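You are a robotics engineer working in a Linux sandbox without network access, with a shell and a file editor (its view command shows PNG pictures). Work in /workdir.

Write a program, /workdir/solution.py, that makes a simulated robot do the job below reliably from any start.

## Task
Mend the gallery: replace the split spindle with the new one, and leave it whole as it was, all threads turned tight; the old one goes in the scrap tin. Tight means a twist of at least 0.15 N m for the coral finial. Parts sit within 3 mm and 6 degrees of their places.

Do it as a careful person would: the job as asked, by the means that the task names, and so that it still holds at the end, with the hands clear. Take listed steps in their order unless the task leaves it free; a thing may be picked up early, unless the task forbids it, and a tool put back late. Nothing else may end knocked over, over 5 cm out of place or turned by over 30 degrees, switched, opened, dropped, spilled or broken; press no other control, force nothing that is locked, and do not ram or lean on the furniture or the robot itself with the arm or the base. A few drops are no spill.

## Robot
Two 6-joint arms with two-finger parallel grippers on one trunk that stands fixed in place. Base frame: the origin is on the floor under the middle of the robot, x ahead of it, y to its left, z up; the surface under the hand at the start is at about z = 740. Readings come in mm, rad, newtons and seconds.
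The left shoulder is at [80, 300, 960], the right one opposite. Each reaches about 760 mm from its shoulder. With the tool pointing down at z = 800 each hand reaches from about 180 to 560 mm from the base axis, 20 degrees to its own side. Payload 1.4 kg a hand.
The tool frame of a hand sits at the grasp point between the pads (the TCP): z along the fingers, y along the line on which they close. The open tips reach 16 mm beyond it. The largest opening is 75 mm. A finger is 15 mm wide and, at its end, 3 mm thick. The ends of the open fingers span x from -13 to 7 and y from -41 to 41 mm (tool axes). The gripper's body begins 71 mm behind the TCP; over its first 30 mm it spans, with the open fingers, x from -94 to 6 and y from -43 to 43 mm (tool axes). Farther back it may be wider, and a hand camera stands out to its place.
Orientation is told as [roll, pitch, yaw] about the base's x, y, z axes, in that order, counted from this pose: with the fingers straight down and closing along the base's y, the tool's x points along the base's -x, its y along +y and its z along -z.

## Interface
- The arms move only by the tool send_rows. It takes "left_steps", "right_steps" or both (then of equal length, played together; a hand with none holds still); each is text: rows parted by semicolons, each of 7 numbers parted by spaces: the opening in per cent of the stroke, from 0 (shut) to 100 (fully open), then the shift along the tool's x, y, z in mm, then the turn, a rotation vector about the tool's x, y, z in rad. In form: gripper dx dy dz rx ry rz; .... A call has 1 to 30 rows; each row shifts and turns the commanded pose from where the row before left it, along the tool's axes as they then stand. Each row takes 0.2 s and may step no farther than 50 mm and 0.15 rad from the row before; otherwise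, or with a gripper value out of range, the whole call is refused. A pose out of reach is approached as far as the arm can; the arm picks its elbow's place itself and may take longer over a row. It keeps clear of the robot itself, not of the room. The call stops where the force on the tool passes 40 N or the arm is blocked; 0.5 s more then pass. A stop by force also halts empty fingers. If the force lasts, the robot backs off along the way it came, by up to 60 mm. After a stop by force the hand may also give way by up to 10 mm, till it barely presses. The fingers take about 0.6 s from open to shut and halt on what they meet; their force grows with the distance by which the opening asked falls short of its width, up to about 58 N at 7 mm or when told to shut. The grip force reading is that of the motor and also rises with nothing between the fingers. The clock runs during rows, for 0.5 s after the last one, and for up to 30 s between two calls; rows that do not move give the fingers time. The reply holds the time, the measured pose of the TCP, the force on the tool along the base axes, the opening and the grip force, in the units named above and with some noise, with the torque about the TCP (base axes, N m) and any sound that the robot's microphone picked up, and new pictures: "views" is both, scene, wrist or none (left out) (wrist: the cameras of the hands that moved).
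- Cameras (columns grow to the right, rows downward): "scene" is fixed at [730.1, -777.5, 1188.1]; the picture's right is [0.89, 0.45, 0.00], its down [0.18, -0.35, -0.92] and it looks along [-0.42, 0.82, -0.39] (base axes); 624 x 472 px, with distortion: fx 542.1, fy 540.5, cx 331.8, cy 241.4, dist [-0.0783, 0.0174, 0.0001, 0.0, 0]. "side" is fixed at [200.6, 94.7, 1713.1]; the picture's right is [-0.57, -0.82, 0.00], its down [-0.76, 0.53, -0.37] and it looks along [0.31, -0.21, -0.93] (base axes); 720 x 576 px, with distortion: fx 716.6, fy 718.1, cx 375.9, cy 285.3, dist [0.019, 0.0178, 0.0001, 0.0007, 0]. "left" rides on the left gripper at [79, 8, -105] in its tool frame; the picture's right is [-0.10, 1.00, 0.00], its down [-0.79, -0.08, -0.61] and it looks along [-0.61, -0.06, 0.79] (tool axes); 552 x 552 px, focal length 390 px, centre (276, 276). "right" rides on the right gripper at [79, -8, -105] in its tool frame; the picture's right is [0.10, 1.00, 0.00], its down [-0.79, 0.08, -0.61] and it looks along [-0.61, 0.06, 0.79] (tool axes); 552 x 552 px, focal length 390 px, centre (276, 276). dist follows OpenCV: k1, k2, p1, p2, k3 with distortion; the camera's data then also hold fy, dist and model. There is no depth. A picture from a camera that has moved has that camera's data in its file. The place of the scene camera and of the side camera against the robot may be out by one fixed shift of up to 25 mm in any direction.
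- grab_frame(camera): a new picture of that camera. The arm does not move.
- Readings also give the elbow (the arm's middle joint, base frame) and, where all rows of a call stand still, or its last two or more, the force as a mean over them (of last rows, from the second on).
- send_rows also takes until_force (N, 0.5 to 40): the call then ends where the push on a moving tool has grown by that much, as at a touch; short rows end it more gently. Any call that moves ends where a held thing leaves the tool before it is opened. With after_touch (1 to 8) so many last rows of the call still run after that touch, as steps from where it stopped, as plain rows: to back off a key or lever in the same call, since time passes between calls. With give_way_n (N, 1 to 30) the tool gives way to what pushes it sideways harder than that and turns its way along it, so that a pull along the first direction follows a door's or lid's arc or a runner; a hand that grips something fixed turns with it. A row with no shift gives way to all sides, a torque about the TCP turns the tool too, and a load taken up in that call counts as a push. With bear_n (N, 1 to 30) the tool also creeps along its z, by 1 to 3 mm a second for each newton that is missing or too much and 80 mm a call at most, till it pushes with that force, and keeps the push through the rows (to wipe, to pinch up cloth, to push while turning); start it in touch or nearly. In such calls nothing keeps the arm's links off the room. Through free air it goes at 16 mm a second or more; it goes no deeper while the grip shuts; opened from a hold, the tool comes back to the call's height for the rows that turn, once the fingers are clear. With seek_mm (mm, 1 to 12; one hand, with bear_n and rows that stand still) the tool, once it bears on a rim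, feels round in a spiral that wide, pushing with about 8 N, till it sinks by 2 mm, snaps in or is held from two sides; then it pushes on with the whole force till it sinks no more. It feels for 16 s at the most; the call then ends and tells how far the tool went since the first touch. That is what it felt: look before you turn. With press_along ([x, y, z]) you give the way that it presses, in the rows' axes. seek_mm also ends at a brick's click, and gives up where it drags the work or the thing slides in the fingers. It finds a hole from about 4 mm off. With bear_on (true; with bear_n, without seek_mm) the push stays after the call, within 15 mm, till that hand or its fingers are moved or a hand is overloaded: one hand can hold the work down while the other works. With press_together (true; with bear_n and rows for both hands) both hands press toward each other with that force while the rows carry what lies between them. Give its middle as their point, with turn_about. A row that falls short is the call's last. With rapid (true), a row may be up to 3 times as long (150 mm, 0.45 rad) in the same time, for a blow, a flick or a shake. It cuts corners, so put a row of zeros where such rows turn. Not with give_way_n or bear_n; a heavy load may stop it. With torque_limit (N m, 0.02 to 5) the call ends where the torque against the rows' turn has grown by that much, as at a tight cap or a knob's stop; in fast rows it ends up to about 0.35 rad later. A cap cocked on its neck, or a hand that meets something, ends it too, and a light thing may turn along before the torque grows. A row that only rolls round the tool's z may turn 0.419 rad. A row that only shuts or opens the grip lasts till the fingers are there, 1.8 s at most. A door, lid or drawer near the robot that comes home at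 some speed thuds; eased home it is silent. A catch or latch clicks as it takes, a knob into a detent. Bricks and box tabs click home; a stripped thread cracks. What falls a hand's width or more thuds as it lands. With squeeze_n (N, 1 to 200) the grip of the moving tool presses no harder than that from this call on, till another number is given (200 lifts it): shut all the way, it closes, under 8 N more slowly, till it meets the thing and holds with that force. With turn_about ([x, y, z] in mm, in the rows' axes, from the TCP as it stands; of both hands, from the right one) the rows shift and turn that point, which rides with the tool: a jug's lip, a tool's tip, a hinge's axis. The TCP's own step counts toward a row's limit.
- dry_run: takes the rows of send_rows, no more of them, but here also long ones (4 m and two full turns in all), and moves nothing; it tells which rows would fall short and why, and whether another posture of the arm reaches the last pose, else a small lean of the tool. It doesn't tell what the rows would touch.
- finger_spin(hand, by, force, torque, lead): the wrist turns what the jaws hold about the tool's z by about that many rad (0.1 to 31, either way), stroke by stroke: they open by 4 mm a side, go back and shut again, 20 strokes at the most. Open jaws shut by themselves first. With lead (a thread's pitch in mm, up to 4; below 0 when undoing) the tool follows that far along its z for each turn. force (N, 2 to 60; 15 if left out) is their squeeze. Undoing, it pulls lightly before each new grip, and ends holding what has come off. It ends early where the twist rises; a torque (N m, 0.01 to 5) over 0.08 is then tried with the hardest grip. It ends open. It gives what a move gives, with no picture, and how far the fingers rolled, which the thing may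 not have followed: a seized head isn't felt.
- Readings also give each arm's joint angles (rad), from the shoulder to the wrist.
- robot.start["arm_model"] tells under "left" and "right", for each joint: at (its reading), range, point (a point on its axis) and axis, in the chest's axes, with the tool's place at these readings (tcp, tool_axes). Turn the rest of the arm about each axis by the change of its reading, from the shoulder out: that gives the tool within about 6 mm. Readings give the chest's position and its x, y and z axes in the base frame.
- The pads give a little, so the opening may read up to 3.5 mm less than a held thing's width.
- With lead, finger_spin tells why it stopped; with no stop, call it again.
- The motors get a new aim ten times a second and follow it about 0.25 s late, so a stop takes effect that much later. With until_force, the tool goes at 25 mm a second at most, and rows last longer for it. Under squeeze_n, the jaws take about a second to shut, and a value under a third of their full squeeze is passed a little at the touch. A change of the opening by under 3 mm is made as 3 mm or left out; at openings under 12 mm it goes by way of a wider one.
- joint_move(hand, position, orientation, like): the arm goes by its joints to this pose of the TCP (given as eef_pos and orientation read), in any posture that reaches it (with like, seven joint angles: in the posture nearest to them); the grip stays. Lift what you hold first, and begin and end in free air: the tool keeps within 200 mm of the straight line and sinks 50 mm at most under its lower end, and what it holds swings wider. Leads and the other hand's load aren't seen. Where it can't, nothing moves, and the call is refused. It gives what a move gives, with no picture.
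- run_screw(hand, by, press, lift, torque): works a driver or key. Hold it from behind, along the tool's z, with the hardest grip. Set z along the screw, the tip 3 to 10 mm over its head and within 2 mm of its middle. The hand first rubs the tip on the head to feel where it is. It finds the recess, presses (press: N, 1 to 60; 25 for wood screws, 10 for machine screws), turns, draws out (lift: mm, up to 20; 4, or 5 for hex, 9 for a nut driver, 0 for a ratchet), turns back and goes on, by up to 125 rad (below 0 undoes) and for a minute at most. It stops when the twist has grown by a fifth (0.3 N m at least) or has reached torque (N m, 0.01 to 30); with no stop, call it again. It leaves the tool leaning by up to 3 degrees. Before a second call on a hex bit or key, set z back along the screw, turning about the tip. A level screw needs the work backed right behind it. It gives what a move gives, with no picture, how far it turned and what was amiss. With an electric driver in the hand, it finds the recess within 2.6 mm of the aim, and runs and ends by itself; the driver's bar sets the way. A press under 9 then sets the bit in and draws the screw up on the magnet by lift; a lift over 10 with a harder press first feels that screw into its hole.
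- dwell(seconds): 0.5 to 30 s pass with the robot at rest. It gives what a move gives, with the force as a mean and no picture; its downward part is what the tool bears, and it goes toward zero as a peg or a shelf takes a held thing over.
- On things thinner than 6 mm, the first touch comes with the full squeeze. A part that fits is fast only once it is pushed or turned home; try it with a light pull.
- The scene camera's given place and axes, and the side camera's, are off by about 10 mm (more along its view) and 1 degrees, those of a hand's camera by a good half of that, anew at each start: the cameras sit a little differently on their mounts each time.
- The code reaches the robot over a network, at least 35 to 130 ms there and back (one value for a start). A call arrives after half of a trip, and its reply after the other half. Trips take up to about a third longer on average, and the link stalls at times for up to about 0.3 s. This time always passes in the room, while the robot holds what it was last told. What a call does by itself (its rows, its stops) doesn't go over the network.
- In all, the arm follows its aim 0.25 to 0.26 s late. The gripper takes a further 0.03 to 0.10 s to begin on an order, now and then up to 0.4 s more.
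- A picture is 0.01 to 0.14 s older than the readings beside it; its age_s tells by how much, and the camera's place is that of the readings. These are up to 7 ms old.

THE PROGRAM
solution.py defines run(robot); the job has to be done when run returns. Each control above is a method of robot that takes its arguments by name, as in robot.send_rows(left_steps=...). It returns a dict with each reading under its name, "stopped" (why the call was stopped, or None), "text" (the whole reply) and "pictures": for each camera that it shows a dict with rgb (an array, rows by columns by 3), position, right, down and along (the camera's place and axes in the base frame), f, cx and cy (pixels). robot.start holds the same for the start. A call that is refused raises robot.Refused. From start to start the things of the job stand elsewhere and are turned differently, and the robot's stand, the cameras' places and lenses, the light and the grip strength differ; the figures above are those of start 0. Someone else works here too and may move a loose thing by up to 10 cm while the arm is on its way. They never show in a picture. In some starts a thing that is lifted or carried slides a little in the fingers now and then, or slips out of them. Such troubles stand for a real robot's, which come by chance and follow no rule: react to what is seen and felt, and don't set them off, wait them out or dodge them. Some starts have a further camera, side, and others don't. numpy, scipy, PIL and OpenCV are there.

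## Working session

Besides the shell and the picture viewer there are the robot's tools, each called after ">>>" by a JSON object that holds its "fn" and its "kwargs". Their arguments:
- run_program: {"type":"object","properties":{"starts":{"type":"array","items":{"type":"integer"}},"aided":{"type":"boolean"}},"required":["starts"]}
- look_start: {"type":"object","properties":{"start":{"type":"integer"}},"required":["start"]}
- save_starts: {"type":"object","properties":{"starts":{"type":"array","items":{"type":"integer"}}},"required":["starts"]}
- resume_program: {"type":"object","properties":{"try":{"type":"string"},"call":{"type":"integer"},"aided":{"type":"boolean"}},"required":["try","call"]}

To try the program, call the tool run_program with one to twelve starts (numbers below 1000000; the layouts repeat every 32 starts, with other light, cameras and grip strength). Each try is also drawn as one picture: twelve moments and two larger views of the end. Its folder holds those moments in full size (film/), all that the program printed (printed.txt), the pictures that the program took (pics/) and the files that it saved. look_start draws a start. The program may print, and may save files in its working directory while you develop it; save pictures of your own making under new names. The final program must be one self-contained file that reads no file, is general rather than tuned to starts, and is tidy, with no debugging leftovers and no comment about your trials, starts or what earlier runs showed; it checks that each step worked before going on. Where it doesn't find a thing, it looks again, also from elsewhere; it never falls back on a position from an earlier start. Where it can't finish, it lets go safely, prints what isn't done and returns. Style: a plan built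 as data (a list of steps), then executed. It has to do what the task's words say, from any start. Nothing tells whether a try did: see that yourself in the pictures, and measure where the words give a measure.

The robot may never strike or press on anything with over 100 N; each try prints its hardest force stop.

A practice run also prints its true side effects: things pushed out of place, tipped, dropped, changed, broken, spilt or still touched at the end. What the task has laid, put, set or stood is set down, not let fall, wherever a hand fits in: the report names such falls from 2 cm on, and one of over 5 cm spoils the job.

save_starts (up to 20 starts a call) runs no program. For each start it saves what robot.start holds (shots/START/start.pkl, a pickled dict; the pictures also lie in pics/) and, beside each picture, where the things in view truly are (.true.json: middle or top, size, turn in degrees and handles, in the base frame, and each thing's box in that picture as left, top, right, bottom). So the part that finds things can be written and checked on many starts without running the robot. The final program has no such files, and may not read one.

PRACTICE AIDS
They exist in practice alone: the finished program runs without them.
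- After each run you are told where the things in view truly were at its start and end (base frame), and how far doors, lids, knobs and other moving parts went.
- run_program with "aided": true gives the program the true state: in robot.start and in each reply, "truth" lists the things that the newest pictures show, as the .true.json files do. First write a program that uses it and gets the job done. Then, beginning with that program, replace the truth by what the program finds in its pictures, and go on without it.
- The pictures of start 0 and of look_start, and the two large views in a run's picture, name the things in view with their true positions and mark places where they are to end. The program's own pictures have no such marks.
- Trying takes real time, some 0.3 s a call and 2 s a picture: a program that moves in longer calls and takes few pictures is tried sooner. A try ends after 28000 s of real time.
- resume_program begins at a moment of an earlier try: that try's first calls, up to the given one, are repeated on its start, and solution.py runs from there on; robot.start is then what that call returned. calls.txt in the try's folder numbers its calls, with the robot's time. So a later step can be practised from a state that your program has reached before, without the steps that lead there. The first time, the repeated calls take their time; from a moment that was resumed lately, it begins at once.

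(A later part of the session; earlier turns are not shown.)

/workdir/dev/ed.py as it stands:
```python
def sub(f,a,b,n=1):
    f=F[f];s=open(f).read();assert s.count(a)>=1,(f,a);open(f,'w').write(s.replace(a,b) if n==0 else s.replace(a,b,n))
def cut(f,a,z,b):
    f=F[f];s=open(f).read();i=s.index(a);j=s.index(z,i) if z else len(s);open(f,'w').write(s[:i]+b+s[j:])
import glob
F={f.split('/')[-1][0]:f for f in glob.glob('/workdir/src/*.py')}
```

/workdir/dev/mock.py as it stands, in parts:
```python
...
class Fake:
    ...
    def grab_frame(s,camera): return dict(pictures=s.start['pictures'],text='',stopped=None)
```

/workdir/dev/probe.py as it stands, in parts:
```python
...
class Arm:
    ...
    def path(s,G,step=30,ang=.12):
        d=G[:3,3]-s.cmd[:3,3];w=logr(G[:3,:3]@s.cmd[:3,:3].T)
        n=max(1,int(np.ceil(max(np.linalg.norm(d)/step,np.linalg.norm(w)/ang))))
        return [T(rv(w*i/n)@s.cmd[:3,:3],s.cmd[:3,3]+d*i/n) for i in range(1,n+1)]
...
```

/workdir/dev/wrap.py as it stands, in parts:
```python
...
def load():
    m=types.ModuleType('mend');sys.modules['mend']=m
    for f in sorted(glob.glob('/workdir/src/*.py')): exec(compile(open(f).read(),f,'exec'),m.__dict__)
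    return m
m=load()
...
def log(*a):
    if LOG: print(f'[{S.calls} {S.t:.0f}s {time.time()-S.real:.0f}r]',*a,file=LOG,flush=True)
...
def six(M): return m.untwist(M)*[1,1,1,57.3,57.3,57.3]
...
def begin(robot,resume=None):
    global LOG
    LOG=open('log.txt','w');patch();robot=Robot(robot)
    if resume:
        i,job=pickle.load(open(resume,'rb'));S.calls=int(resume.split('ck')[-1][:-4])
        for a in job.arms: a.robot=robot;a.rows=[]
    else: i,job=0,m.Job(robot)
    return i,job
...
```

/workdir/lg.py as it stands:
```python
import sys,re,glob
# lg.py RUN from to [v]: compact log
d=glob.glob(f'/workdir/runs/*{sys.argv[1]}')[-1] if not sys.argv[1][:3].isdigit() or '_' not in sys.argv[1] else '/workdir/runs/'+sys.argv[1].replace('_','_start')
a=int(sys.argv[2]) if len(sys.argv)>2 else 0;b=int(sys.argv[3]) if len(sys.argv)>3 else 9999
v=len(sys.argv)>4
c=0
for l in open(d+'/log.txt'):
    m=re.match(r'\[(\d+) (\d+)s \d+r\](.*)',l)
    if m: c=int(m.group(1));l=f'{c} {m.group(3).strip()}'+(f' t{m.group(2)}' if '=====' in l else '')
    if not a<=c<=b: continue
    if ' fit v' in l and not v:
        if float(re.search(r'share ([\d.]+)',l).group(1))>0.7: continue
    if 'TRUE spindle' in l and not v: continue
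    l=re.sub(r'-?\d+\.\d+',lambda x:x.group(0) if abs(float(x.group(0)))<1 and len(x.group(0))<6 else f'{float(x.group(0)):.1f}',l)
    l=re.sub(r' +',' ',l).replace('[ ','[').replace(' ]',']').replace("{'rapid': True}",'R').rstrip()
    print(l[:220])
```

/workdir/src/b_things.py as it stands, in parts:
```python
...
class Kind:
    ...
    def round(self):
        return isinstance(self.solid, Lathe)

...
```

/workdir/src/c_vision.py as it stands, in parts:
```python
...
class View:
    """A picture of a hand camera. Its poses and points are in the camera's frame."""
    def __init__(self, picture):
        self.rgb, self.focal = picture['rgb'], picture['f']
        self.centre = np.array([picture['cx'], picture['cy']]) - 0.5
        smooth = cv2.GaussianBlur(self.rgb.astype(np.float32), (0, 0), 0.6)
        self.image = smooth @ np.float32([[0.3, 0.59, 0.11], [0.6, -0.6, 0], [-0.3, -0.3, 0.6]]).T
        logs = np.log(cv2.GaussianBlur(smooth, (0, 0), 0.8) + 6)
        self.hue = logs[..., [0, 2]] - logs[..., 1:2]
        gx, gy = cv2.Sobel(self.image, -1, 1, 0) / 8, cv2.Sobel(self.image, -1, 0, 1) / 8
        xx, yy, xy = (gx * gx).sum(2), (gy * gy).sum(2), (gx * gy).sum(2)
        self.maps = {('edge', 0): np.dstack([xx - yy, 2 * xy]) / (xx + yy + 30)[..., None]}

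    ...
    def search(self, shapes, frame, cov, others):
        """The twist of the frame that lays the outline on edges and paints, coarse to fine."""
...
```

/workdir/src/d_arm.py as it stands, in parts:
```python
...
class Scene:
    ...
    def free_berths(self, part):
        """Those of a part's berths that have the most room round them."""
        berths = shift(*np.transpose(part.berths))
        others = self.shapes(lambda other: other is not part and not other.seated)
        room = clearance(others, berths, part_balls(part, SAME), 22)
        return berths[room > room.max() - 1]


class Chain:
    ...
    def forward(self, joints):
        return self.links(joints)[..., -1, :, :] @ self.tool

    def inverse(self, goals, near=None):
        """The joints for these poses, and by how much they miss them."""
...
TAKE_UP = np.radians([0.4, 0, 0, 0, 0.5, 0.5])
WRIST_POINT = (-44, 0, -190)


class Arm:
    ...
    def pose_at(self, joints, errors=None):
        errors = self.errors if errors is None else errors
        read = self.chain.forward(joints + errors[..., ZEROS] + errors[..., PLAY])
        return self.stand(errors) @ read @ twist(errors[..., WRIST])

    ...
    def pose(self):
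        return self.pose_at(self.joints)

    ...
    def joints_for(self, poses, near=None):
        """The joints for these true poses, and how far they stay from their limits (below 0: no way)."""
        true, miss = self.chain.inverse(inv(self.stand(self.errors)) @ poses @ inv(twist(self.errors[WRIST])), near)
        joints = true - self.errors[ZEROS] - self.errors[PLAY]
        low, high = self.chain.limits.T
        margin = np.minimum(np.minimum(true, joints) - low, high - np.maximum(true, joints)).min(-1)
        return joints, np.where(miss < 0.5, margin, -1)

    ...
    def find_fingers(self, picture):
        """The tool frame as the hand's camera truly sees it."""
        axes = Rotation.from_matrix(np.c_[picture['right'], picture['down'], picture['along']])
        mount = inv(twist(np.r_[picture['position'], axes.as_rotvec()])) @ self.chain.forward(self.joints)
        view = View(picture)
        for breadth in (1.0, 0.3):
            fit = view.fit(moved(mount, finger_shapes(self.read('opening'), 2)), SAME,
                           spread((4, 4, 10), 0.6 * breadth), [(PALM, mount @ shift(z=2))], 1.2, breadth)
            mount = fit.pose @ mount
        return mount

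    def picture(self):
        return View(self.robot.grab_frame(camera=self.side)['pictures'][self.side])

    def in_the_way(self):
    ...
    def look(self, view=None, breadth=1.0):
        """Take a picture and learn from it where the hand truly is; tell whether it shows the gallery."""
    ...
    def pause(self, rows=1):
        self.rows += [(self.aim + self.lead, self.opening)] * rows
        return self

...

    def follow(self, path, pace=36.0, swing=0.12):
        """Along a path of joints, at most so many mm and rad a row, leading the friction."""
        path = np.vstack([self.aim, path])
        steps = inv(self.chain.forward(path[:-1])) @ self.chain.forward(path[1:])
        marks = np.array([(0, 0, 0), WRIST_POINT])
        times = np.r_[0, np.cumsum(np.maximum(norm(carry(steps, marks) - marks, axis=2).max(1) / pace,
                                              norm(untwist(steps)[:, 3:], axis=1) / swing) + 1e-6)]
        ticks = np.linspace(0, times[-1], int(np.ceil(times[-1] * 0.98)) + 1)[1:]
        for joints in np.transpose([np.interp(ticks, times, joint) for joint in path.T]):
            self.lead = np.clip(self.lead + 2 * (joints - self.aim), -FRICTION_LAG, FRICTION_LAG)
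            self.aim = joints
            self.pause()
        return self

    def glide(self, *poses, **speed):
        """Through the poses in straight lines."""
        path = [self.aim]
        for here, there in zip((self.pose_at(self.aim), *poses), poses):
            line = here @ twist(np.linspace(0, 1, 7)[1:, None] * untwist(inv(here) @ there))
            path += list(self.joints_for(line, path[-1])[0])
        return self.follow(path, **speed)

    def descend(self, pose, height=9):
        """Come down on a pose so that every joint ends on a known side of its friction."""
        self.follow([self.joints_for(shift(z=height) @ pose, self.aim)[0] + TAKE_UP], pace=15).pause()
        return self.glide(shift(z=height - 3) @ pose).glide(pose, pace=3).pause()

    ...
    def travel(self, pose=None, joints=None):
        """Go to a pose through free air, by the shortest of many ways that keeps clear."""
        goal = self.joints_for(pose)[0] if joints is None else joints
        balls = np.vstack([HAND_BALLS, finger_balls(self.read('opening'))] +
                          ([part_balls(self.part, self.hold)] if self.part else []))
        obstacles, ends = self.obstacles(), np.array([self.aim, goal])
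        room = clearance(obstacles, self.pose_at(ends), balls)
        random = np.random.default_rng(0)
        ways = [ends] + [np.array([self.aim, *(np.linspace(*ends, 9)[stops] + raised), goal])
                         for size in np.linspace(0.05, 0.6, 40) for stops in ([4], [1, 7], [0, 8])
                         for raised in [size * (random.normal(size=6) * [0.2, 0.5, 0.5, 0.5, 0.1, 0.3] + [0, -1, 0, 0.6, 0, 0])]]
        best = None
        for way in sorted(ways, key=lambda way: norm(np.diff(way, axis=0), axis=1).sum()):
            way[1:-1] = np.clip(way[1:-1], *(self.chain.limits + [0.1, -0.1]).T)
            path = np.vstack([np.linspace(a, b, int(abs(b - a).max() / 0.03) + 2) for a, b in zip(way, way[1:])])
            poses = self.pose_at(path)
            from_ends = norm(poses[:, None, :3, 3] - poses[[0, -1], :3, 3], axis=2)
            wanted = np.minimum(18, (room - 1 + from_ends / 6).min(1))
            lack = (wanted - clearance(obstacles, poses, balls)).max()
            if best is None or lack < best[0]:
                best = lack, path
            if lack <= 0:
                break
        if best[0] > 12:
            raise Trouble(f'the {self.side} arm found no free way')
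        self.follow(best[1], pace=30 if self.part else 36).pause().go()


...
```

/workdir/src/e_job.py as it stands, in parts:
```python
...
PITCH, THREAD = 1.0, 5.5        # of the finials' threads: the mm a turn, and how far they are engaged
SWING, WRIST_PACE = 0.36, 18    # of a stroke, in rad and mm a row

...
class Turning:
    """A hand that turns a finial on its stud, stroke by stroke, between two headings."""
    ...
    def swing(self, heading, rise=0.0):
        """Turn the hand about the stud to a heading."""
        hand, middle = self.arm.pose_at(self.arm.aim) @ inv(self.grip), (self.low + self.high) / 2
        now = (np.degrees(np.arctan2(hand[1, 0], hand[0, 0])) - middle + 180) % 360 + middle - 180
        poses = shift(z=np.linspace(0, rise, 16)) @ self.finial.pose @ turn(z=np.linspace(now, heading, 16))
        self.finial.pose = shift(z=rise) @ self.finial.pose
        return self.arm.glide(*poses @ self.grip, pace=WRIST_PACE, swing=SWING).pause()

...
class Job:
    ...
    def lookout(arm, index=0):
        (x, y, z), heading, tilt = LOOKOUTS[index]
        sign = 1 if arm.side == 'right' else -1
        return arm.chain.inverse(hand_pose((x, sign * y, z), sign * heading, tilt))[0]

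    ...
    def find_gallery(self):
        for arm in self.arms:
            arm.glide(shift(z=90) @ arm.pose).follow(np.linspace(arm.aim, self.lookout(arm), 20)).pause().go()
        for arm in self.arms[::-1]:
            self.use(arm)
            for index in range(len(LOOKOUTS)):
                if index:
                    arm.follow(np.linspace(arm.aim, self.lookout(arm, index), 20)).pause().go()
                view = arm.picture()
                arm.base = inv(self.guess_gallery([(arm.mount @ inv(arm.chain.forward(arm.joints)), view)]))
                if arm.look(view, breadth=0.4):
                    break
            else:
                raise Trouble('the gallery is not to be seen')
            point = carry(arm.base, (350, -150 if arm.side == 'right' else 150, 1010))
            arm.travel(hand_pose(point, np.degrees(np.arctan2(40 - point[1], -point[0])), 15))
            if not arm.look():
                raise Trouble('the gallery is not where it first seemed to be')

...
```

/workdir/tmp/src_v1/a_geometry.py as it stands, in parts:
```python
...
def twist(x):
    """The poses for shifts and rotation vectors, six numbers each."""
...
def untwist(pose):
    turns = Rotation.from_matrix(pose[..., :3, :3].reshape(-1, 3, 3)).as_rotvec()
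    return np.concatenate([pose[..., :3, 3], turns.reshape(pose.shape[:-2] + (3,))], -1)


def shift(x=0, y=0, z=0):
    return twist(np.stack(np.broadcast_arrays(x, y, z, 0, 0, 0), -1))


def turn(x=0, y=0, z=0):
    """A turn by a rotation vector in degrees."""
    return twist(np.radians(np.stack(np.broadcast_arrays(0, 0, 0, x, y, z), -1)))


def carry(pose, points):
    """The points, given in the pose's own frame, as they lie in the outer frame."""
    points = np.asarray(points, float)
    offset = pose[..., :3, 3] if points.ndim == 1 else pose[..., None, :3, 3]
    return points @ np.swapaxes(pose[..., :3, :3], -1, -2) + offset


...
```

View /workdir/tmp/pm.png

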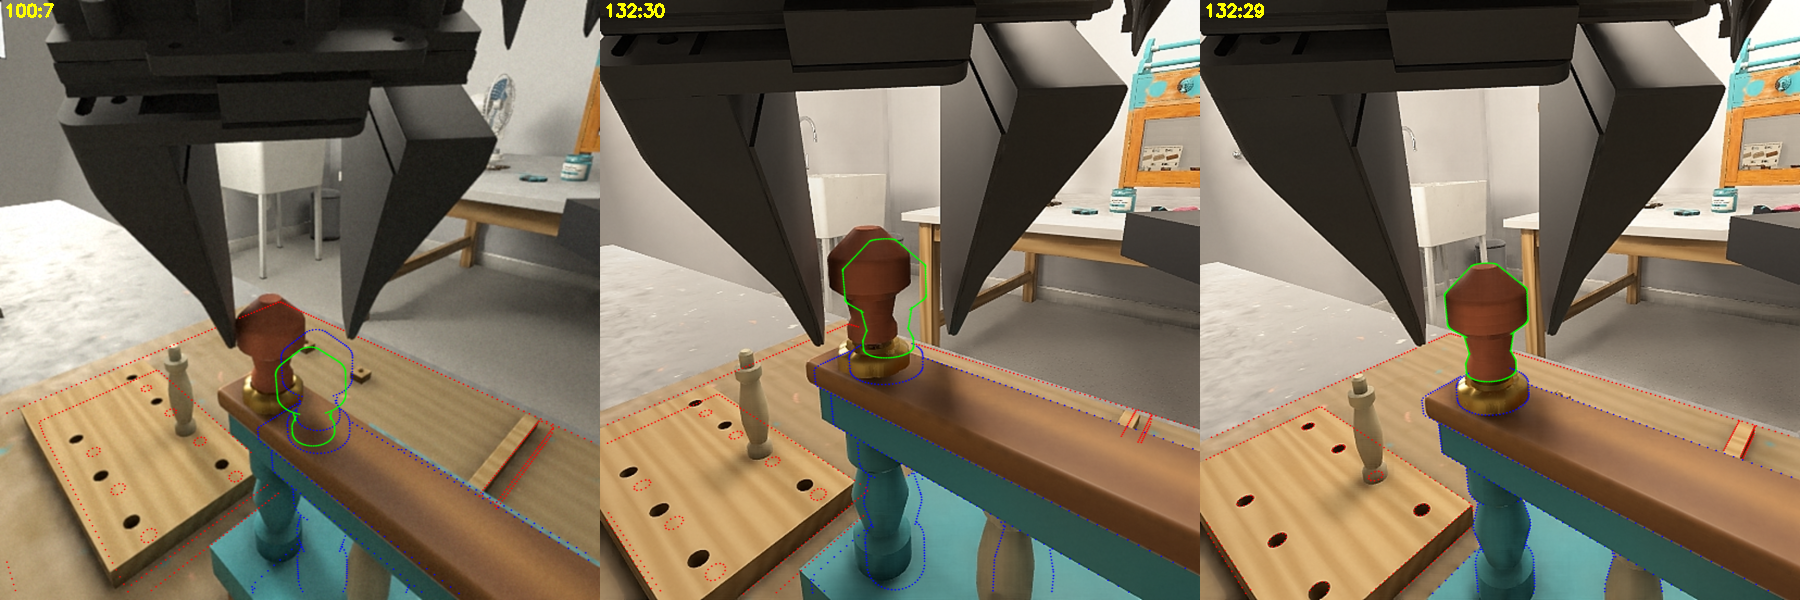

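```bash
cd /workdir && ls runs/014_start100/pics | head -30; cat runs/014_start100/pics/$(ls runs/014_start100/pics | grep json | grep -v true | tail -1); cut -c1-200 runs/014_start100/calls.txt | tail -4; python3 lg.py 014_97 9 130 | grep "reach<" | cut -c1-130 | head -40
```

```text
000_left.json
000_left.png
000_right.json
000_right.png
000_scene.json
000_scene.png
000_side.json
000_side.png
004_left.json
004_left.png
006_left.json
006_left.png
009_right.json
009_right.png
011_right.json
011_right.png
015_left.json
015_left.png
{"position": [533.6, 150.2, 991.3], "right": [0.9881, 0.0035, 0.1536], "down": [-0.1412, -0.3735, 0.9169], "along": [0.0606, -0.9277, -0.3686], "f": 389.9, "cx": 276.0, "cy": 276.0, "age_s": 0.084}9 20.1 s grab_frame
10 27.1 s send_rows
11 30.8 s send_rows
12 30.9 s grab_frame
13 l reach<unscrew 10 pad [139.7 1.3 152.3] err [-0.28 1.3 0.76] F [1.6 -0.1 -0.2] [-0.01 -0.03 -0.02] op 39.0 0.1 R
16 l reach<unscrew 9 pad [140.0 0.37 152.8] err [0.05 0.41 0.85] F [3.5 -1.1 0.6] [-0.02 0.06 0.03] op 38.3 0.0 R
19 l reach<unscrew 9 pad [138.7 0.34 152.3] err [-1.3 0.36 0.34] F [-1.6 0.7 0.3] [-0.01 -0.01 0.] op 38.5 0.1 R
22 l reach<unscrew 9 pad [139.4 0.81 152.8] err [-0.59 0.84 0.53] F [-3.7 0.6 -0.7] [-0.01 -0.04 0.02] op 38.5 0.0 R
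25 l reach<unscrew 9 pad [138.7 -0.31 152.8] err [-1.3 -0.31 0.1] F [-2.3 0. 0.] [0.03 -0.02 0.03] op 38.3 0.1 R
27 l reach<unscrew 6 pad [138.7 -1.4 149.5] err [-1.2 -1.3 -3.2] F [0.2 -0.8 0.4] [-0.02 0.01 -0.01] op 38.3 0.1
29 l reach<unscrew 6 pad [138.7 0.07 151.4] err [-1.3 0.08 -1.3] F [1. -0.2 0.4] [0.02 0.05 -0.01] op 38.3 0.1
32 l reach<unscrew 9 pad [139.8 -0.61 153.2] err [-0.2 -0.61 0.05] F [0.9 -0.3 0.2] [0.04 0.03 0.] op 38.6 0.0 R
35 l reach<unscrew 9 pad [139.5 -0.19 151.8] err [-0.49 -0.16 -1.6] F [-1.7 1.1 -0.8] [-0.01 -0.01 0.03] op 38.5 0.0 R
38 l reach<unscrew 9 pad [139.1 0.77 153.5] err [-0.9 0.78 -0.38] F [-0.9 0.5 -0.5] [0. -0.01 0.04] op 38.4 0.0 R
41 l reach<unscrew 9 pad [138.1 -0.41 153.7] err [-1.9 -0.42 -0.43] F [-1.3 0.2 -0.3] [-0.01 -0.02 0.] op 38.6 0.1 R
43 l reach<unscrew 6 pad [139.5 -0.84 153.2] err [-0.5 -0.82 -1.1] F [1.3 0. 0.1] [0.01 0.03 0.02] op 38.6 0.1
46 l reach<unscrew 9 pad [139.2 -1.0 155.1] err [-0.77 -0.99 0.4] F [-2. 0.3 -0.7] [0.01 -0.02 0.02] op 38.3 0.1 R
49 l reach<unscrew 9 pad [139.1 -0.15 155.1] err [-0.84 -0.13 0.16] F [-3. 0.4 0.] [0.03 -0.02 0.03] op 38.6 0.0 R
52 l reach<unscrew 9 pad [139.7 0.16 156.] err [-0.34 0.15 0.63] F [-3. 0. 0.4] [0.01 -0.01 0.04] op 38.5 0.0 R
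55 l reach<unscrew 9 pad [138.8 -1.7 154.4] err [-1.2 -1.7 -1.4] F [-1.3 0.6 -0.6] [0.02 -0.06 0.] op 38.4 0.1 R
57 l reach<unscrew 6 pad [141.7 0.05 154.3] err [1.7 0.04 -1.4] F [1. -0.4 0.1] [0.02 0.01 0.02] op 38.4 0.1
59 l reach<unscrew 6 pad [140.0 -0.88 152.8] err [-0.03 -0.88 -3.0] F [0.3 0.2 -0.2] [0.02 -0.01 0.01] op 38.4 0.1
61 l reach<unscrew 6 pad [140.4 -2.2 155.7] err [0.43 -2.2 -0.05] F [0.8 -0.3 -0.1] [-0.01 -0.01 0.04] op 38.4 0.0
63 l reach<unscrew 9 pad [139.9 -1.2 156.0] err [-0.05 -1.2 -0.13] F [-1.5 0.5 -0.9] [0. 0. 0.] op 38.6 0.0 R
67 l reach<unscrew 11 pad [140.3 -0.46 156.1] err [0.35 -0.46 -0.4] F [-0.8 0.1 0.3] [-0.01 0.02 0.01] op 39.3 0.0 R
71 l reach<unscrew 11 pad [139.5 -0.69 155.4] err [-0.46 -0.7 -1.5] F [-1. 0.6 -0.5] [-0.01 -0.02 -0.02] op 38.6 0.1 R
95 l reach<stroke 8 pad [140.2 -1.8 157.4] err [0.2 -1.7 0.38] F [-1.6 1.4 -0.5] [-0.02 0.02 0.] op 38.4 0.0 R
98 l reach<stroke 9 pad [141.2 -1.8 155.8] err [1.2 -1.8 -0.82] F [-0.3 0. -0.9] [0.02 -0.01 -0.03] op 39.0 0.1 R
100 l reach<stroke 6 pad [140.3 -1.2 154.7] err [0.35 -1.2 -1.9] F [1.3 -1.5 0.8] [-0.02 -0.01 0.03] op 39.0 0.3
102 l reach<stroke 6 pad [141.5 -2.4 155.3] err [1.5 -2.4 -1.3] F [1.2 -1.1 -0.4] [0.01 0.01 0.] op 39.0 0.0
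104 l reach<stroke 6 pad [140.7 -2.6 155.5] err [0.7 -2.6 -0.99] F [0. -0.7 0.4] [0.01 -0.01 -0.01] op 39.0 0.1
106 l reach<stroke 9 pad [139.7 -2.1 155.1] err [-0.31 -2.1 -1.0] F [-1.2 0.9 -0.6] [-0.03 0.01 0.01] op 39.0 0.1 R
109 l reach<stroke 9 pad [139.9 -2.7 156.3] err [-0.1 -2.7 0.52] F [-1.7 1. -0.5] [0. 0. -0.03] op 39.0 0.0 R
111 l reach<stroke 6 pad [140.7 -1.9 156.2] err [0.65 -1.9 0.4] F [1.1 -0.8 0.8] [0. 0.01 0.02] op 39.0 0.1
113 l reach<stroke 6 pad [139.7 -1.9 155.0] err [-0.31 -1.9 -0.81] F [0.1 -0.2 0.3] [0.01 -0.01 0.] op 39.0 0.2
115 l reach<stroke 6 pad [140.2 -1.4 156.8] err [0.22 -1.4 0.98] F [0.7 -0.3 1.] [0. 0. 0.03] op 39.0 0.1
117 l reach<stroke 9 pad [141.0 -1.5 155.3] err [0.98 -1.5 -0.05] F [-1.4 2. -0.7] [-0.02 0. -0.03] op 39.2 0.1 R
120 l reach<stroke 9 pad [141.0 -1.3 155.1] err [1.0 -1.2 0.01] F [-1.1 1.5 0.3] [-0.04 0.04 -0.05] op 39.0 0.2 R
123 l reach<stroke 9 pad [140.6 -2.7 154.1] err [0.64 -2.7 -0.55] F [-1.6 1.8 -0.5] [0.02 0.01 0.] op 38.4 0.0 R
125 l reach<stroke 6 pad [140.0 -2.3 153.7] err [0.01 -2.3 -1.] F [0.7 -0.8 0.7] [0.01 -0.02 0.01] op 38.4 0.1
127 l reach<stroke 6 pad [139.3 -1.2 152.2] err [-0.7 -1.2 -2.6] F [1.2 -0.6 0.] [0.02 0.02 -0.02] op 38.4 0.0
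130 l reach<stroke 9 pad [141.1 -1.6 155.2] err [1.1 -1.6 0.82] F [-3. 1.4 -0.2] [0.03 -0.02 -0.01] op 38.9 0.2 R
```

```bash
cd /workdir && cat > solution.py <<'E'
import numpy as np,time
np.set_printoptions(precision=3,suppress=True,linewidth=200)
def run(robot):
    s=robot.start
    print(s['left_eef_pos'],s['left_joint angles'],s['left_elbow'])
    for i in range(8):
        r=robot.grab_frame(camera='left');p=r['pictures']['left']
        print(r.get('time'),p['position'],p.get('age_s'), list(r.keys()) if i==0 else '', r['text'][:300] if i==0 else '')
    for i in range(4):
        s=robot.dwell(seconds=.5);print(s['time'],s['left_eef_pos'],s['left_joint angles'],s['left_contact_force'])
E
```

```text
(no output)
```

>>> {"fn": "resume_program", "kwargs": {"try": "014_start100", "call": 11}}

```text
start 100: the program ran to its end; ended at 36 s after 12 calls; force stops 0; side effects: none; picture: runs/015_start100/film.png
truly, at the start (base frame, mm): spindle middle [373.0, 204.0, 822.0], turned -45.0 degrees; spindle middle [610.0, -62.0, 796.0], turned -45.0 degrees; spindle middle [437.0, 140.0, 822.0], turned -45.0 degrees; spindle middle [469.0, 108.0, 822.0], turned -45.0 degrees; spindle middle [501.0, 76.0, 822.0], turned -45.0 degrees; gallery rail middle [437.0, 140.0, 859.0], turned -45.0 degrees; oak capping strip middle [437.0, 140.0, 870.0], turned -45.0 degrees; brass collar middle [338.0, 239.0, 878.0], turned -45.0 degrees; brass collar middle [536.0, 41.0, 878.0], turned -45.0 degrees; coral finial middle [338.0, 239.0, 899.0], turned -45.0 degrees; coral finial middle [536.0, 41.0, 899.0], turned -45.0 degrees; split spindle middle [405.0, 172.0, 822.0], turned -45.0 degrees; scrap tray top [239.0, 366.0, 756.0], turned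 -45.0 degrees; gallery leaflet middle [582.0, 327.0, 873.0], turned -44.0 degrees; scrap tin middle [239.0, 366.0, 764.0], turned -45.0 degrees; dresser gallery middle [412.0, 115.0, 822.0], turned -45.0 degrees
truly, at the end (base frame, mm): spindle middle [373.0, 204.0, 822.0], turned -45.0 degrees; spindle middle [610.0, -62.0, 796.0], turned -45.0 degrees; spindle middle [437.0, 140.0, 822.0], turned -45.0 degrees; spindle middle [469.0, 108.0, 822.0], turned -45.0 degrees; spindle middle [501.0, 76.0, 822.0], turned -45.0 degrees; gallery rail middle [437.0, 140.0, 859.0], turned -45.0 degrees; oak capping strip middle [437.0, 140.0, 870.0], turned -45.0 degrees; brass collar middle [338.0, 239.0, 878.0], turned -45.0 degrees; brass collar middle [536.0, 41.0, 878.0], turned -45.0 degrees; coral finial middle [338.0, 239.0, 899.0], turned -45.0 degrees; coral finial middle [536.0, 41.0, 899.0], turned -45.0 degrees; split spindle middle [405.0, 172.0, 822.0], turned -45.0 degrees; scrap tray top [239.0, 366.0, 756.0], turned -45.0 degrees; dresser gallery middle [412.0, 115.0, 822.0], turned -45.0 degrees; repair work board middle [391.0, 94.0, 753.0], turned -45.0 degrees; gallery leaflet middle [582.0, 327.0, 873.0], turned -44.0 degrees
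[543.0, 28.6, 943.5] [0.454, 1.018, 0.0, 0.483, 1.255, 1.164, -0.977] [280.0, 192.9, 1099.0]
None [533.8 150.1 991.2] 0.074 ['stopped', 'text', 'taken', 'pictures'] taken
None [532.7 150.6 989.6] 0.074  
None [532.2 150.8 989.5] 0.098  
None [532.3 150.8 990. ] 0.088  
None [532.3 150.9 990.2] 0.092  
None [532.3 150.9 990.1] 0.082  
None [532.4 150.9 990.2] 0.095  
None [533.  150.8 991.4] 0.099  
32.5 [541.2, 29.0, 942.4] [0.454, 1.018, 0.0, 0.482, 1.262, 1.164, -0.977] [-0.9, 1.1, -0.7]
33.6 [541.2, 29.0, 942.5] [0.454, 1.018, 0.0, 0.482, 1.262, 1.164, -0.977] [-1.2, 0.9, 0.1]
34.6 [541.2, 29.0, 942.5] [0.454, 1.018, 0.0, 0.482, 1.262, 1.164, -0.977] [-1.0, 0.4, -0.1]
35.8 [541.3, 28.9, 942.5] [0.454, 1.019, 0.0, 0.482, 1.262, 1.164, -0.977] [-0.8, 2.0, -1.3]
```

```bash
cd /workdir
ls runs/014_start96/film | head -3; cat runs/014_start96/printed.txt | head; ls runs/014_start96/pics | tail -4; grep -n "TRUE coral" runs/014_start97/log.txt | grep -v "\-140" | cut -c1-100 | tail -22;  grep -n "TRUE coral" runs/014_start99/log.txt | grep -v "\-140" | cut -c1-100 | tail -8
```

```text
00_0s.png
01_25s.png
02_43s.png
236_right.json
236_right.png
238_right.json
238_right.png
210:[76 142s 307r]   TRUE coral finial [144.  -4. 173.] tilt 1 yaw 52.0
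220:[78 145s 313r]   TRUE coral finial [-139.   -1.  147.] tilt 0 yaw 0.0
221:[78 145s 313r]   TRUE coral finial [ 86. -76.  82.] tilt 1 yaw 24.0
232:[81 150s 322r]   TRUE coral finial [ 86. -81.  57.] tilt 0 yaw 24.0
243:[83 152s 326r]   TRUE coral finial [-139.   -1.  147.] tilt 0 yaw 0.0
272:[90 161s 339r]   TRUE coral finial [ 86. -79.  82.] tilt 0 yaw 24.0
282:[92 163s 344r]   TRUE coral finial [141.  -4. 170.] tilt 0 yaw -6.0
293:[94 166s 350r]   TRUE coral finial [-139.   -1.  147.] tilt 0 yaw 0.0
294:[94 166s 350r]   TRUE coral finial [141.  -1. 153.] tilt 0 yaw -6.0
314:[99 175s 369r]   TRUE coral finial [141.  -1. 152.] tilt 0 yaw 216.0
324:[101 178s 371r]   TRUE coral finial [-139.   -1.  147.] tilt 0 yaw 0.0
384:[118 208s 423r]   TRUE coral finial [-139.   -0.  147.] tilt 0 yaw 0.0
385:[118 208s 423r]   TRUE coral finial [141.  -1. 151.] tilt 0 yaw 166.0
434:[131 232s 470r]   TRUE coral finial [141.  -1. 150.] tilt 0 yaw 114.0
445:[134 238s 482r]   TRUE coral finial [-139.   -0.  147.] tilt 0 yaw 0.0
474:[141 249s 501r]   TRUE coral finial [141.  -1. 149.] tilt 0 yaw 200.0
524:[155 275s 548r]   TRUE coral finial [141.  -1. 148.] tilt 0 yaw 147.0
534:[157 277s 551r]   TRUE coral finial [-139.   -0.  147.] tilt 0 yaw 0.0
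565:[166 294s 584r]   TRUE coral finial [141.  -1. 148.] tilt 0 yaw -126.0
595:[174 307s 605r]   TRUE coral finial [141.  -1. 147.] tilt 0 yaw 96.0
606:[177 314s 620r]   TRUE coral finial [-139.   -0.  147.] tilt 0 yaw 0.0
607:[177 314s 620r]   TRUE coral finial [141.  -1. 147.] tilt 0 yaw -18.0
302:[114 188s 359r]   TRUE coral finial [139.   1. 167.] tilt 0 yaw -75.0
312:[116 191s 364r]   TRUE coral finial [140.   1. 153.] tilt 0 yaw -75.0
329:[123 203s 387r]   TRUE coral finial [140.   1. 152.] tilt 0 yaw 105.0
348:[131 220s 415r]   TRUE coral finial [140.   1. 151.] tilt 0 yaw 106.0
372:[142 240s 446r]   TRUE coral finial [140.   1. 150.] tilt 0 yaw 107.0
396:[152 259s 478r]   TRUE coral finial [140.   1. 149.] tilt 0 yaw 107.0
425:[165 281s 516r]   TRUE coral finial [140.   1. 148.] tilt 0 yaw 108.0
460:[180 306s 557r]   TRUE coral finial [140.   1. 147.] tilt 0 yaw 109.0
```

```bash
cd /workdir && cat > dev/t18.py <<'E'
import sys,json;sys.path.insert(0,'/workdir/dev')
from wrap import *
d='/workdir/runs/014_start100/'
for infl in (0,1,3,6):
    i,job=pickle.load(open(d+'ck9.pkl','rb'));a=job.arms[1]
    rep=dict(a.reply);a.joints=np.array([0.454,1.018,0.483,1.255,1.164,-0.977]);a.reply['left_opening']=39.1
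    p=json.load(open(d+'pics/015_left.json'));p['rgb']=cv2.imread(d+'v007.png')[:,:,::-1]
    p0=json.load(open(d+'pics/000_left.json'))
    C=lambda p:m.twist(np.r_[p['position'],m.Rotation.from_matrix(np.c_[p['right'],p['down'],p['along']]).as_rotvec()])
    M=m.inv(C(p0))@a.chain.forward(a.chain.rest)
    print('read',a.chain.forward(a.joints)[:3,3],(C(p)@M)[:3,3])
    a.joints=a.chain.inverse(C(p)@M,a.joints)[0];print(a.joints)
    a.cov[m.PLAY,m.PLAY]+=np.diag((infl*m.DOUBT[m.PLAY])**2);a.looked_from=a.joints if infl else a.looked_from
    P=a.pose;e=a.errors.copy()
    sl=m.untwist(m.inv(P)@a.pose_at(a.joints,a.errors+1e-4*np.eye(30))).T/1e-4
    print('sd',np.sqrt(np.diag(sl@a.cov@sl.T))*[1,1,1,57,57,57])
    t=time.time();print(infl,a.look(m.View(p)),six(m.inv(P)@a.pose),time.time()-t)
    print(np.degrees(e[m.ZEROS]),np.degrees(a.errors[m.ZEROS]),np.degrees(a.errors[m.PLAY]),a.errors[:3],e[:3])
E
export OMP_NUM_THREADS=1; python3 dev/t18.py
```

```text
read [542.6   28.42 943.09] [541.89  28.86 941.99]
[ 0.45  1.02  0.49  1.26  1.17 -0.98]
sd [1.67 2.58 1.19 0.34 0.47 0.2 ]
0 False [-0.48 -0.17 -0.24  0.02 -0.09  0.03] 0.31758666038513184
[-0.13  0.39  0.08  3.9  -1.6   1.44] [-0.13  0.39  0.08  3.9  -1.6   1.44] [-0.  0.  0. -0.  0.  0.] [-22.18  33.82  -0.17] [-22.18  33.82  -0.17]
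read [542.6   28.42 943.09] [541.89  28.86 941.99]
[ 0.45  1.02  0.49  1.26  1.17 -0.98]
sd [2.11 2.84 1.57 0.44 0.54 0.32]
1 False [-0.05 -0.02 -0.02  0.   -0.01  0.  ] 0.35068535804748535
[-0.13  0.39  0.08  3.9  -1.6   1.44] [-0.13  0.39  0.08  3.9  -1.6   1.44] [-0.01  0.02  0.03 -0.02  0.07  0.  ] [-22.18  33.82  -0.17] [-22.18  33.82  -0.17]
read [542.6   28.42 943.09] [541.89  28.86 941.99]
[ 0.45  1.02  0.49  1.26  1.17 -0.98]
sd [4.21 4.4  3.3  0.89 0.91 0.79]
3 True [ 13.75 -11.15  10.34   2.08   1.81  -1.11] 0.35091710090637207
[-0.13  0.39  0.08  3.9  -1.6   1.44] [-0.08  0.21 -0.32  3.96 -1.66  2.03] [-0.06  0.78  1.24  1.25  0.84 -0.36] [-27.01  30.92  -4.35] [-22.18  33.82  -0.17]
read [542.6   28.42 943.09] [541.89  28.86 941.99]
[ 0.45  1.02  0.49  1.26  1.17 -0.98]
sd [7.91 7.58 6.26 1.67 1.62 1.53]
6 True [ 13.76 -11.16  10.39   2.08   1.81  -1.11] 0.3998830318450928
[-0.13  0.39  0.08  3.9  -1.6   1.44] [-0.11  0.21 -0.19  3.93 -1.66  2.08] [-0.16  0.76  1.53  1.14  0.7  -0.45] [-25.76  31.02  -3.32] [-22.18  33.82  -0.17]
```

```bash
cd /workdir && ls runs/015_start100/pics | grep left.png; cat > dev/t19.py <<'E'
import sys,json;sys.path.insert(0,'/workdir/dev')
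from wrap import *
d='/workdir/runs/014_start100/'
p0=json.load(open(d+'pics/000_left.json'))
for f in sorted(glob.glob('/workdir/runs/015_start100/pics/*left.png'))[-8:]:
    i,job=pickle.load(open(d+'ck9.pkl','rb'));a=job.arms[1]
    a.joints=np.array([0.454,1.018,0.483,1.255,1.164,-0.977]);a.reply['left_opening']=39.1
    p=json.load(open(f[:-3]+'json'));p['rgb']=cv2.imread(f)[:,:,::-1]
    C=lambda p:m.twist(np.r_[p['position'],m.Rotation.from_matrix(np.c_[p['right'],p['down'],p['along']]).as_rotvec()])
    M=m.inv(C(p0))@a.chain.forward(a.chain.rest)
    a.joints=a.chain.inverse(C(p)@M,a.joints)[0]
    a.cov[m.PLAY,m.PLAY]+=np.diag((6*m.DOUBT[m.PLAY])**2);a.looked_from=a.joints
    P=a.pose
    print(a.look(m.View(p)),six(m.inv(P)@a.pose),'true',a.pose[:3,3],'read',P[:3,3])
E
export OMP_NUM_THREADS=1; python3 dev/t19.py; grep -A3 "^11 \|^10 " runs/014_start100/calls.txt | head
```

```text
016_left.png
017_left.png
018_left.png
019_left.png
020_left.png
021_left.png
022_left.png
023_left.png
True [ 13.83 -11.34  10.27   2.1    1.84  -1.16] true [130.47  -0.52 165.47] read [142.74   3.94 181.44]
True [12.17 -9.86  9.04  1.73  1.59 -0.97] true [130.34  -0.53 165.57] read [141.16   3.34 179.54]
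True [11.5  -9.2   8.54  1.57  1.48 -0.88] true [130.34  -0.5  166.15] read [140.53   3.07 179.3 ]
True [10.45 -8.89  6.96  1.35  1.3  -0.76] true [130.76  -0.26 168.57] read [140.66   3.15 179.84]
True [ 9.06 -8.22  5.54  1.09  1.1  -0.59] true [131.53   0.04 170.69] read [140.62   3.25 180.04]
True [ 6.88 -7.02  3.13  0.59  0.78 -0.33] true [132.8    0.53 173.76] read [140.61   3.25 179.93]
True [ 5.7  -6.41  1.97  0.34  0.6  -0.18] true [133.62   0.81 175.46] read [140.7    3.32 180.04]
True [ 5.52 -6.57  1.71  0.29  0.58 -0.16] true [134.33   1.09 177.18] read [141.47   3.76 181.48]
10 27.1 s send_rows
11 30.8 s send_rows
12 30.9 s grab_frame
```

```bash
cd /workdir && cd dev && python3 - <<'E'
from ed import *
cut('d','    def follow(self','    def glide(','''    def follow(self, path, pace=36.0, swing=0.12, ease=()):
        """Along a path of joints, at most so many mm and rad a row, leading the friction."""
        path = np.vstack([self.aim, path])
        steps = inv(self.chain.forward(path[:-1])) @ self.chain.forward(path[1:])
        marks = np.array([(0, 0, 0), WRIST_POINT])
        times = np.r_[0, np.cumsum(np.maximum(norm(carry(steps, marks) - marks, axis=2).max(1) / pace,
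                                              norm(untwist(steps)[:, 3:], axis=1) / swing) + 1e-6)]
        speeds = np.ones(int(np.ceil(times[-1] * 0.98)))
        for rows in ease:
            speeds = np.convolve(speeds, np.ones(rows))
        ticks = np.cumsum(speeds) / speeds.sum() * times[-1]
        for joints in np.transpose([np.interp(ticks, times, joint) for joint in path.T]):
            self.lead = np.clip(self.lead + 2 * (joints - self.aim), -FRICTION_LAG, FRICTION_LAG)
            self.aim = joints
            self.pause()
        return self

''')
sub('d',"WRIST_POINT = (-44, 0, -190)\n","WRIST_POINT = (-44, 0, -190)\nEASE = (6, 4)    # speeds are averaged over so many rows, lest the springy joints be set swinging\n")
sub('d',"pace=30 if self.part else 36).pause().go()","pace=30 if self.part else 36, ease=EASE).go()")
sub('e',"pace=WRIST_PACE, swing=SWING).pause()","pace=WRIST_PACE, swing=SWING, ease=SWING_EASE)")
sub('e',"SWING, WRIST_PACE = 0.36, 18 ","SWING_EASE = (5,)\nSWING, WRIST_PACE = 0.36, 18 ")
sub('e',"self.lookout(arm), 20)).pause().go()","self.lookout(arm), 20), ease=EASE).go()")
sub('e',"self.lookout(arm, index), 20)).pause().go()","self.lookout(arm, index), 20), ease=EASE).go()")
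sub('d',"""        axes = Rotation.from_matrix(np.c_[picture['right'], picture['down'], picture['along']])
        mount = inv(twist(np.r_[picture['position'], axes.as_rotvec()])) @ self.chain.forward(self.joints)
        view = View(picture)
""","""        view = View(picture)
        mount = self.read_mount = inv(view.place) @ self.chain.forward(self.joints)
""")
sub('d',"""        return View(self.robot.grab_frame(camera=self.side)['pictures'][self.side])
""","""        view = View(self.robot.grab_frame(camera=self.side)['pictures'][self.side])
        self.joints, _ = self.chain.inverse(view.place @ self.read_mount, self.joints)
        return view
""")
sub('c',"""        self.centre = np.array""","""        axes = Rotation.from_matrix(np.c_[picture['right'], picture['down'], picture['along']])
        self.place = twist(np.r_[picture['position'], axes.as_rotvec()])
        self.centre = np.array""")
E
cat > exp2.py <<'E'
import sys,re
sys.path.insert(0,'/workdir/dev')
from wrap import *
@guard
def run(robot):
    n=int(re.search(r'start(\d+)',os.getcwd()).group(1))
    k=(n//32)%3
    m.EASE=[(6,4),(6,),(7,5)][k]
    i,job=begin(robot)
    steps(job,0,1)
    f=job.parts['right finial'];f.berths=m.ASIDE
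    T=m.Turning(job.arms,f,job.scene.free_berths(f));arm=job.use(T.arm)
    def burst(tag,aim,cnt=9):
        out=[];rd=[]
        for j in range(cnt):
            arm.cov[m.PLAY,m.PLAY]+=np.diag((2*m.DOUBT[m.PLAY])**2)
            ok=arm.look();out.append((arm.pose-aim)[:3,3] if ok else np.zeros(3)*np.nan);rd.append(arm.chain.forward(arm.joints)[2,3])
        log('BURST',tag,np.array(out).T.round(1).tolist(),(np.array(rd)-rd[-1]).round(1).tolist())
    aim=f.pose@m.turn(z=T.low)@T.grip;arm.opening=39
    arm.travel(m.shift(z=36)@aim);burst('travel',m.shift(z=36)@aim)
    arm.descend(aim).go();burst('descend',aim)
    for rep in range(2):
        arm.follow([arm.joints_for(m.shift(z=9)@aim,arm.aim)[0]+m.TAKE_UP],pace=15,ease=(5,))
        arm.glide(aim,pace=9,ease=[(5,),(6,),(4,3)][k]).go();burst('slow descend',aim,7)
    for pace,ease in ((18,(5,)),(30,(6,4))):
        m.WRIST_PACE,m.SWING_EASE=pace,ease
        for h in (T.high,T.low):
            T.swing(h).go(rapid=True);burst(f'swing {pace} {ease}',f.pose@m.turn(z=h)@T.grip,7)
E
cp exp2.py ../solution.py
```

```text
(no output)
```

>>> {"fn": "run_program", "kwargs": {"starts": [100,132,164,97]}}

```text
start 100: the program ran to its end; ended at 79 s after 78 calls; force stops 0; side effects: none; picture: runs/016_start100/film.png
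truly, at the start (base frame, mm): spindle middle [373.0, 204.0, 822.0], turned -45.0 degrees; spindle middle [610.0, -62.0, 796.0], turned -45.0 degrees; spindle middle [437.0, 140.0, 822.0], turned -45.0 degrees; spindle middle [469.0, 108.0, 822.0], turned -45.0 degrees; spindle middle [501.0, 76.0, 822.0], turned -45.0 degrees; gallery rail middle [437.0, 140.0, 859.0], turned -45.0 degrees; oak capping strip middle [437.0, 140.0, 870.0], turned -45.0 degrees; brass collar middle [338.0, 239.0, 878.0], turned -45.0 degrees; brass collar middle [536.0, 41.0, 878.0], turned -45.0 degrees; coral finial middle [338.0, 239.0, 899.0], turned -45.0 degrees; coral finial middle [536.0, 41.0, 899.0], turned -45.0 degrees; split spindle middle [405.0, 172.0, 822.0], turned -45.0 degrees; scrap tray top [239.0, 366.0, 756.0], turned -45.0 degrees; gallery leaflet middle [582.0, 327.0, 873.0], turned -44.0 degrees; scrap tin middle [239.0, 366.0, 764.0], turned -45.0 degrees; dresser gallery middle [412.0, 115.0, 822.0], turned -45.0 degrees
truly, at the end (base frame, mm): spindle middle [373.0, 204.0, 822.0], turned -45.0 degrees; spindle middle [610.0, -62.0, 796.0], turned -45.0 degrees; spindle middle [437.0, 140.0, 822.0], turned -45.0 degrees; spindle middle [469.0, 108.0, 822.0], turned -45.0 degrees; spindle middle [501.0, 76.0, 822.0], turned -45.0 degrees; gallery rail middle [437.0, 140.0, 859.0], turned -45.0 degrees; oak capping strip middle [437.0, 140.0, 870.0], turned -45.0 degrees; brass collar middle [338.0, 239.0, 878.0], turned -45.0 degrees; brass collar middle [536.0, 41.0, 878.0], turned -45.0 degrees; coral finial middle [338.0, 239.0, 899.0], turned -45.0 degrees; coral finial middle [536.0, 41.0, 899.0], turned -45.0 degrees; split spindle middle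 [405.0, 172.0, 822.0], turned -45.0 degrees; scrap tray top [239.0, 366.0, 756.0], turned -45.0 degrees; dresser gallery middle [412.0, 115.0, 822.0], turned -45.0 degrees; repair work board middle [391.0, 94.0, 753.0], turned -45.0 degrees; gallery leaflet middle [582.0, 327.0, 873.0], turned -44.0 degrees

start 132: the program ran to its end; ended at 75 s after 78 calls; force stops 0; side effects: none; picture: runs/016_start132/film.png
truly, at the start (base frame, mm): spindle middle [373.0, 204.0, 822.0], turned -45.0 degrees; spindle middle [610.0, -62.0, 796.0], turned -45.0 degrees; spindle middle [437.0, 140.0, 822.0], turned -45.0 degrees; spindle middle [469.0, 108.0, 822.0], turned -45.0 degrees; spindle middle [501.0, 76.0, 822.0], turned -45.0 degrees; gallery rail middle [437.0, 140.0, 859.0], turned -45.0 degrees; oak capping strip middle [437.0, 140.0, 870.0], turned -45.0 degrees; brass collar middle [338.0, 239.0, 878.0], turned -45.0 degrees; brass collar middle [536.0, 41.0, 878.0], turned -45.0 degrees; coral finial middle [338.0, 239.0, 899.0], turned -45.0 degrees; coral finial middle [536.0, 41.0, 899.0], turned -45.0 degrees; split spindle middle [405.0, 172.0, 822.0], turned -45.0 degrees; scrap tray top [239.0, 366.0, 756.0], turned -45.0 degrees; gallery leaflet middle [582.0, 327.0, 873.0], turned -44.0 degrees; scrap tin middle [239.0, 366.0, 764.0], turned -45.0 degrees; dresser gallery middle [412.0, 115.0, 822.0], turned -45.0 degrees
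truly, at the end (base frame, mm): spindle middle [373.0, 204.0, 822.0], turned -45.0 degrees; spindle middle [610.0, -62.0, 796.0], turned -45.0 degrees; spindle middle [437.0, 140.0, 822.0], turned -45.0 degrees; spindle middle [469.0, 108.0, 822.0], turned -45.0 degrees; spindle middle [501.0, 76.0, 822.0], turned -45.0 degrees; gallery rail middle [437.0, 140.0, 859.0], turned -45.0 degrees; oak capping strip middle [437.0, 140.0, 870.0], turned -45.0 degrees; brass collar middle [338.0, 239.0, 878.0], turned -45.0 degrees; brass collar middle [536.0, 41.0, 878.0], turned -45.0 degrees; coral finial middle [338.0, 239.0, 899.0], turned -45.0 degrees; coral finial middle [536.0, 41.0, 899.0], turned -45.0 degrees; split spindle middle [405.0, 172.0, 822.0], turned -45.0 degrees; scrap tray top [239.0, 366.0, 756.0], turned -45.0 degrees; dresser gallery middle [412.0, 115.0, 822.0], turned -45.0 degrees; repair work board middle [391.0, 94.0, 753.0], turned -45.0 degrees; gallery leaflet middle [582.0, 327.0, 873.0], turned -44.0 degrees

start 164: the program ran to its end; ended at 83 s after 78 calls; force stops 0; side effects: none; picture: runs/016_start164/film.png
truly, at the start (base frame, mm): spindle middle [373.0, 204.0, 822.0], turned -45.0 degrees; spindle middle [610.0, -62.0, 796.0], turned -45.0 degrees; spindle middle [437.0, 140.0, 822.0], turned -45.0 degrees; spindle middle [469.0, 108.0, 822.0], turned -45.0 degrees; spindle middle [501.0, 76.0, 822.0], turned -45.0 degrees; gallery rail middle [437.0, 140.0, 859.0], turned -45.0 degrees; oak capping strip middle [437.0, 140.0, 870.0], turned -45.0 degrees; brass collar middle [338.0, 239.0, 878.0], turned -45.0 degrees; brass collar middle [536.0, 41.0, 878.0], turned -45.0 degrees; coral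 finial middle [338.0, 239.0, 899.0], turned -45.0 degrees; coral finial middle [536.0, 41.0, 899.0], turned -45.0 degrees; split spindle middle [405.0, 172.0, 822.0], turned -45.0 degrees; scrap tray top [239.0, 366.0, 756.0], turned -45.0 degrees; gallery leaflet middle [582.0, 327.0, 873.0], turned -44.0 degrees; scrap tin middle [239.0, 366.0, 764.0], turned -45.0 degrees; dresser gallery middle [412.0, 115.0, 822.0], turned -45.0 degrees
truly, at the end (base frame, mm): spindle middle [373.0, 204.0, 822.0], turned -45.0 degrees; spindle middle [610.0, -62.0, 796.0], turned -45.0 degrees; spindle middle [437.0, 140.0, 822.0], turned -45.0 degrees; spindle middle [469.0, 108.0, 822.0], turned -45.0 degrees; spindle middle [501.0, 76.0, 822.0], turned -45.0 degrees; gallery rail middle [437.0, 140.0, 859.0], turned -45.0 degrees; oak capping strip middle [437.0, 140.0, 870.0], turned -45.0 degrees; brass collar middle [338.0, 239.0, 878.0], turned -45.0 degrees; brass collar middle [536.0, 41.0, 878.0], turned -45.0 degrees; coral finial middle [338.0, 239.0, 899.0], turned -45.0 degrees; coral finial middle [536.0, 41.0, 899.0], turned -45.0 degrees; split spindle middle [405.0, 172.0, 822.0], turned -45.0 degrees; scrap tray top [239.0, 366.0, 756.0], turned -45.0 degrees; dresser gallery middle [412.0, 115.0, 822.0], turned -45.0 degrees; repair work board middle [391.0, 94.0, 753.0], turned -45.0 degrees; gallery leaflet middle [582.0, 327.0, 873.0], turned -44.0 degrees

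start 97: the program ran to its end; ended at 80 s after 78 calls; force stops 0; side effects: none; picture: runs/016_start97/film.png
truly, at the start (base frame, mm): spindle middle [338.0, 239.0, 822.0], turned -45.0 degrees; spindle middle [575.0, -26.0, 796.0], turned -45.0 degrees; spindle middle [402.0, 175.0, 822.0], turned -45.0 degrees; spindle middle [433.0, 144.0, 822.0], turned -45.0 degrees; spindle middle [465.0, 112.0, 822.0], turned -45.0 degrees; gallery rail middle [402.0, 175.0, 859.0], turned -45.0 degrees; oak capping strip middle [402.0, 175.0, 870.0], turned -45.0 degrees; brass collar middle [303.0, 274.0, 878.0], turned -45.0 degrees; brass collar middle [501.0, 76.0, 878.0], turned -45.0 degrees; coral finial middle [303.0, 274.0, 899.0], turned -45.0 degrees; coral finial middle [501.0, 76.0, 899.0], turned -45.0 degrees; split spindle middle [370.0, 207.0, 822.0], turned -45.0 degrees; scrap tray top [204.0, 402.0, 756.0], turned -45.0 degrees; gallery leaflet middle [545.0, 358.0, 873.0], turned -47.0 degrees; dresser gallery middle [377.0, 151.0, 822.0], turned -45.0 degrees; repair work board middle [356.0, 129.0, 753.0], turned -45.0 degrees
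truly, at the end (base frame, mm): spindle middle [338.0, 239.0, 822.0], turned -45.0 degrees; spindle middle [575.0, -26.0, 796.0], turned -45.0 degrees; spindle middle [402.0, 175.0, 822.0], turned -45.0 degrees; spindle middle [433.0, 144.0, 822.0], turned -45.0 degrees; spindle middle [465.0, 112.0, 822.0], turned -45.0 degrees; gallery rail middle [402.0, 175.0, 859.0], turned -45.0 degrees; oak capping strip middle [402.0, 175.0, 870.0], turned -45.0 degrees; brass collar middle [303.0, 274.0, 878.0], turned -45.0 degrees; brass collar middle [501.0, 76.0, 878.0], turned -45.0 degrees; coral finial middle [303.0, 274.0, 899.0], turned -45.0 degrees; coral finial middle [501.0, 76.0, 899.0], turned -45.0 degrees; split spindle middle [370.0, 207.0, 822.0], turned -45.0 degrees; scrap tray top [204.0, 402.0, 756.0], turned -45.0 degrees; dresser gallery middle [377.0, 151.0, 822.0], turned -45.0 degrees; repair work board middle [356.0, 129.0, 753.0], turned -45.0 degrees; gallery leaflet middle [545.0, 358.0, 873.0], turned -47.0 degrees
```

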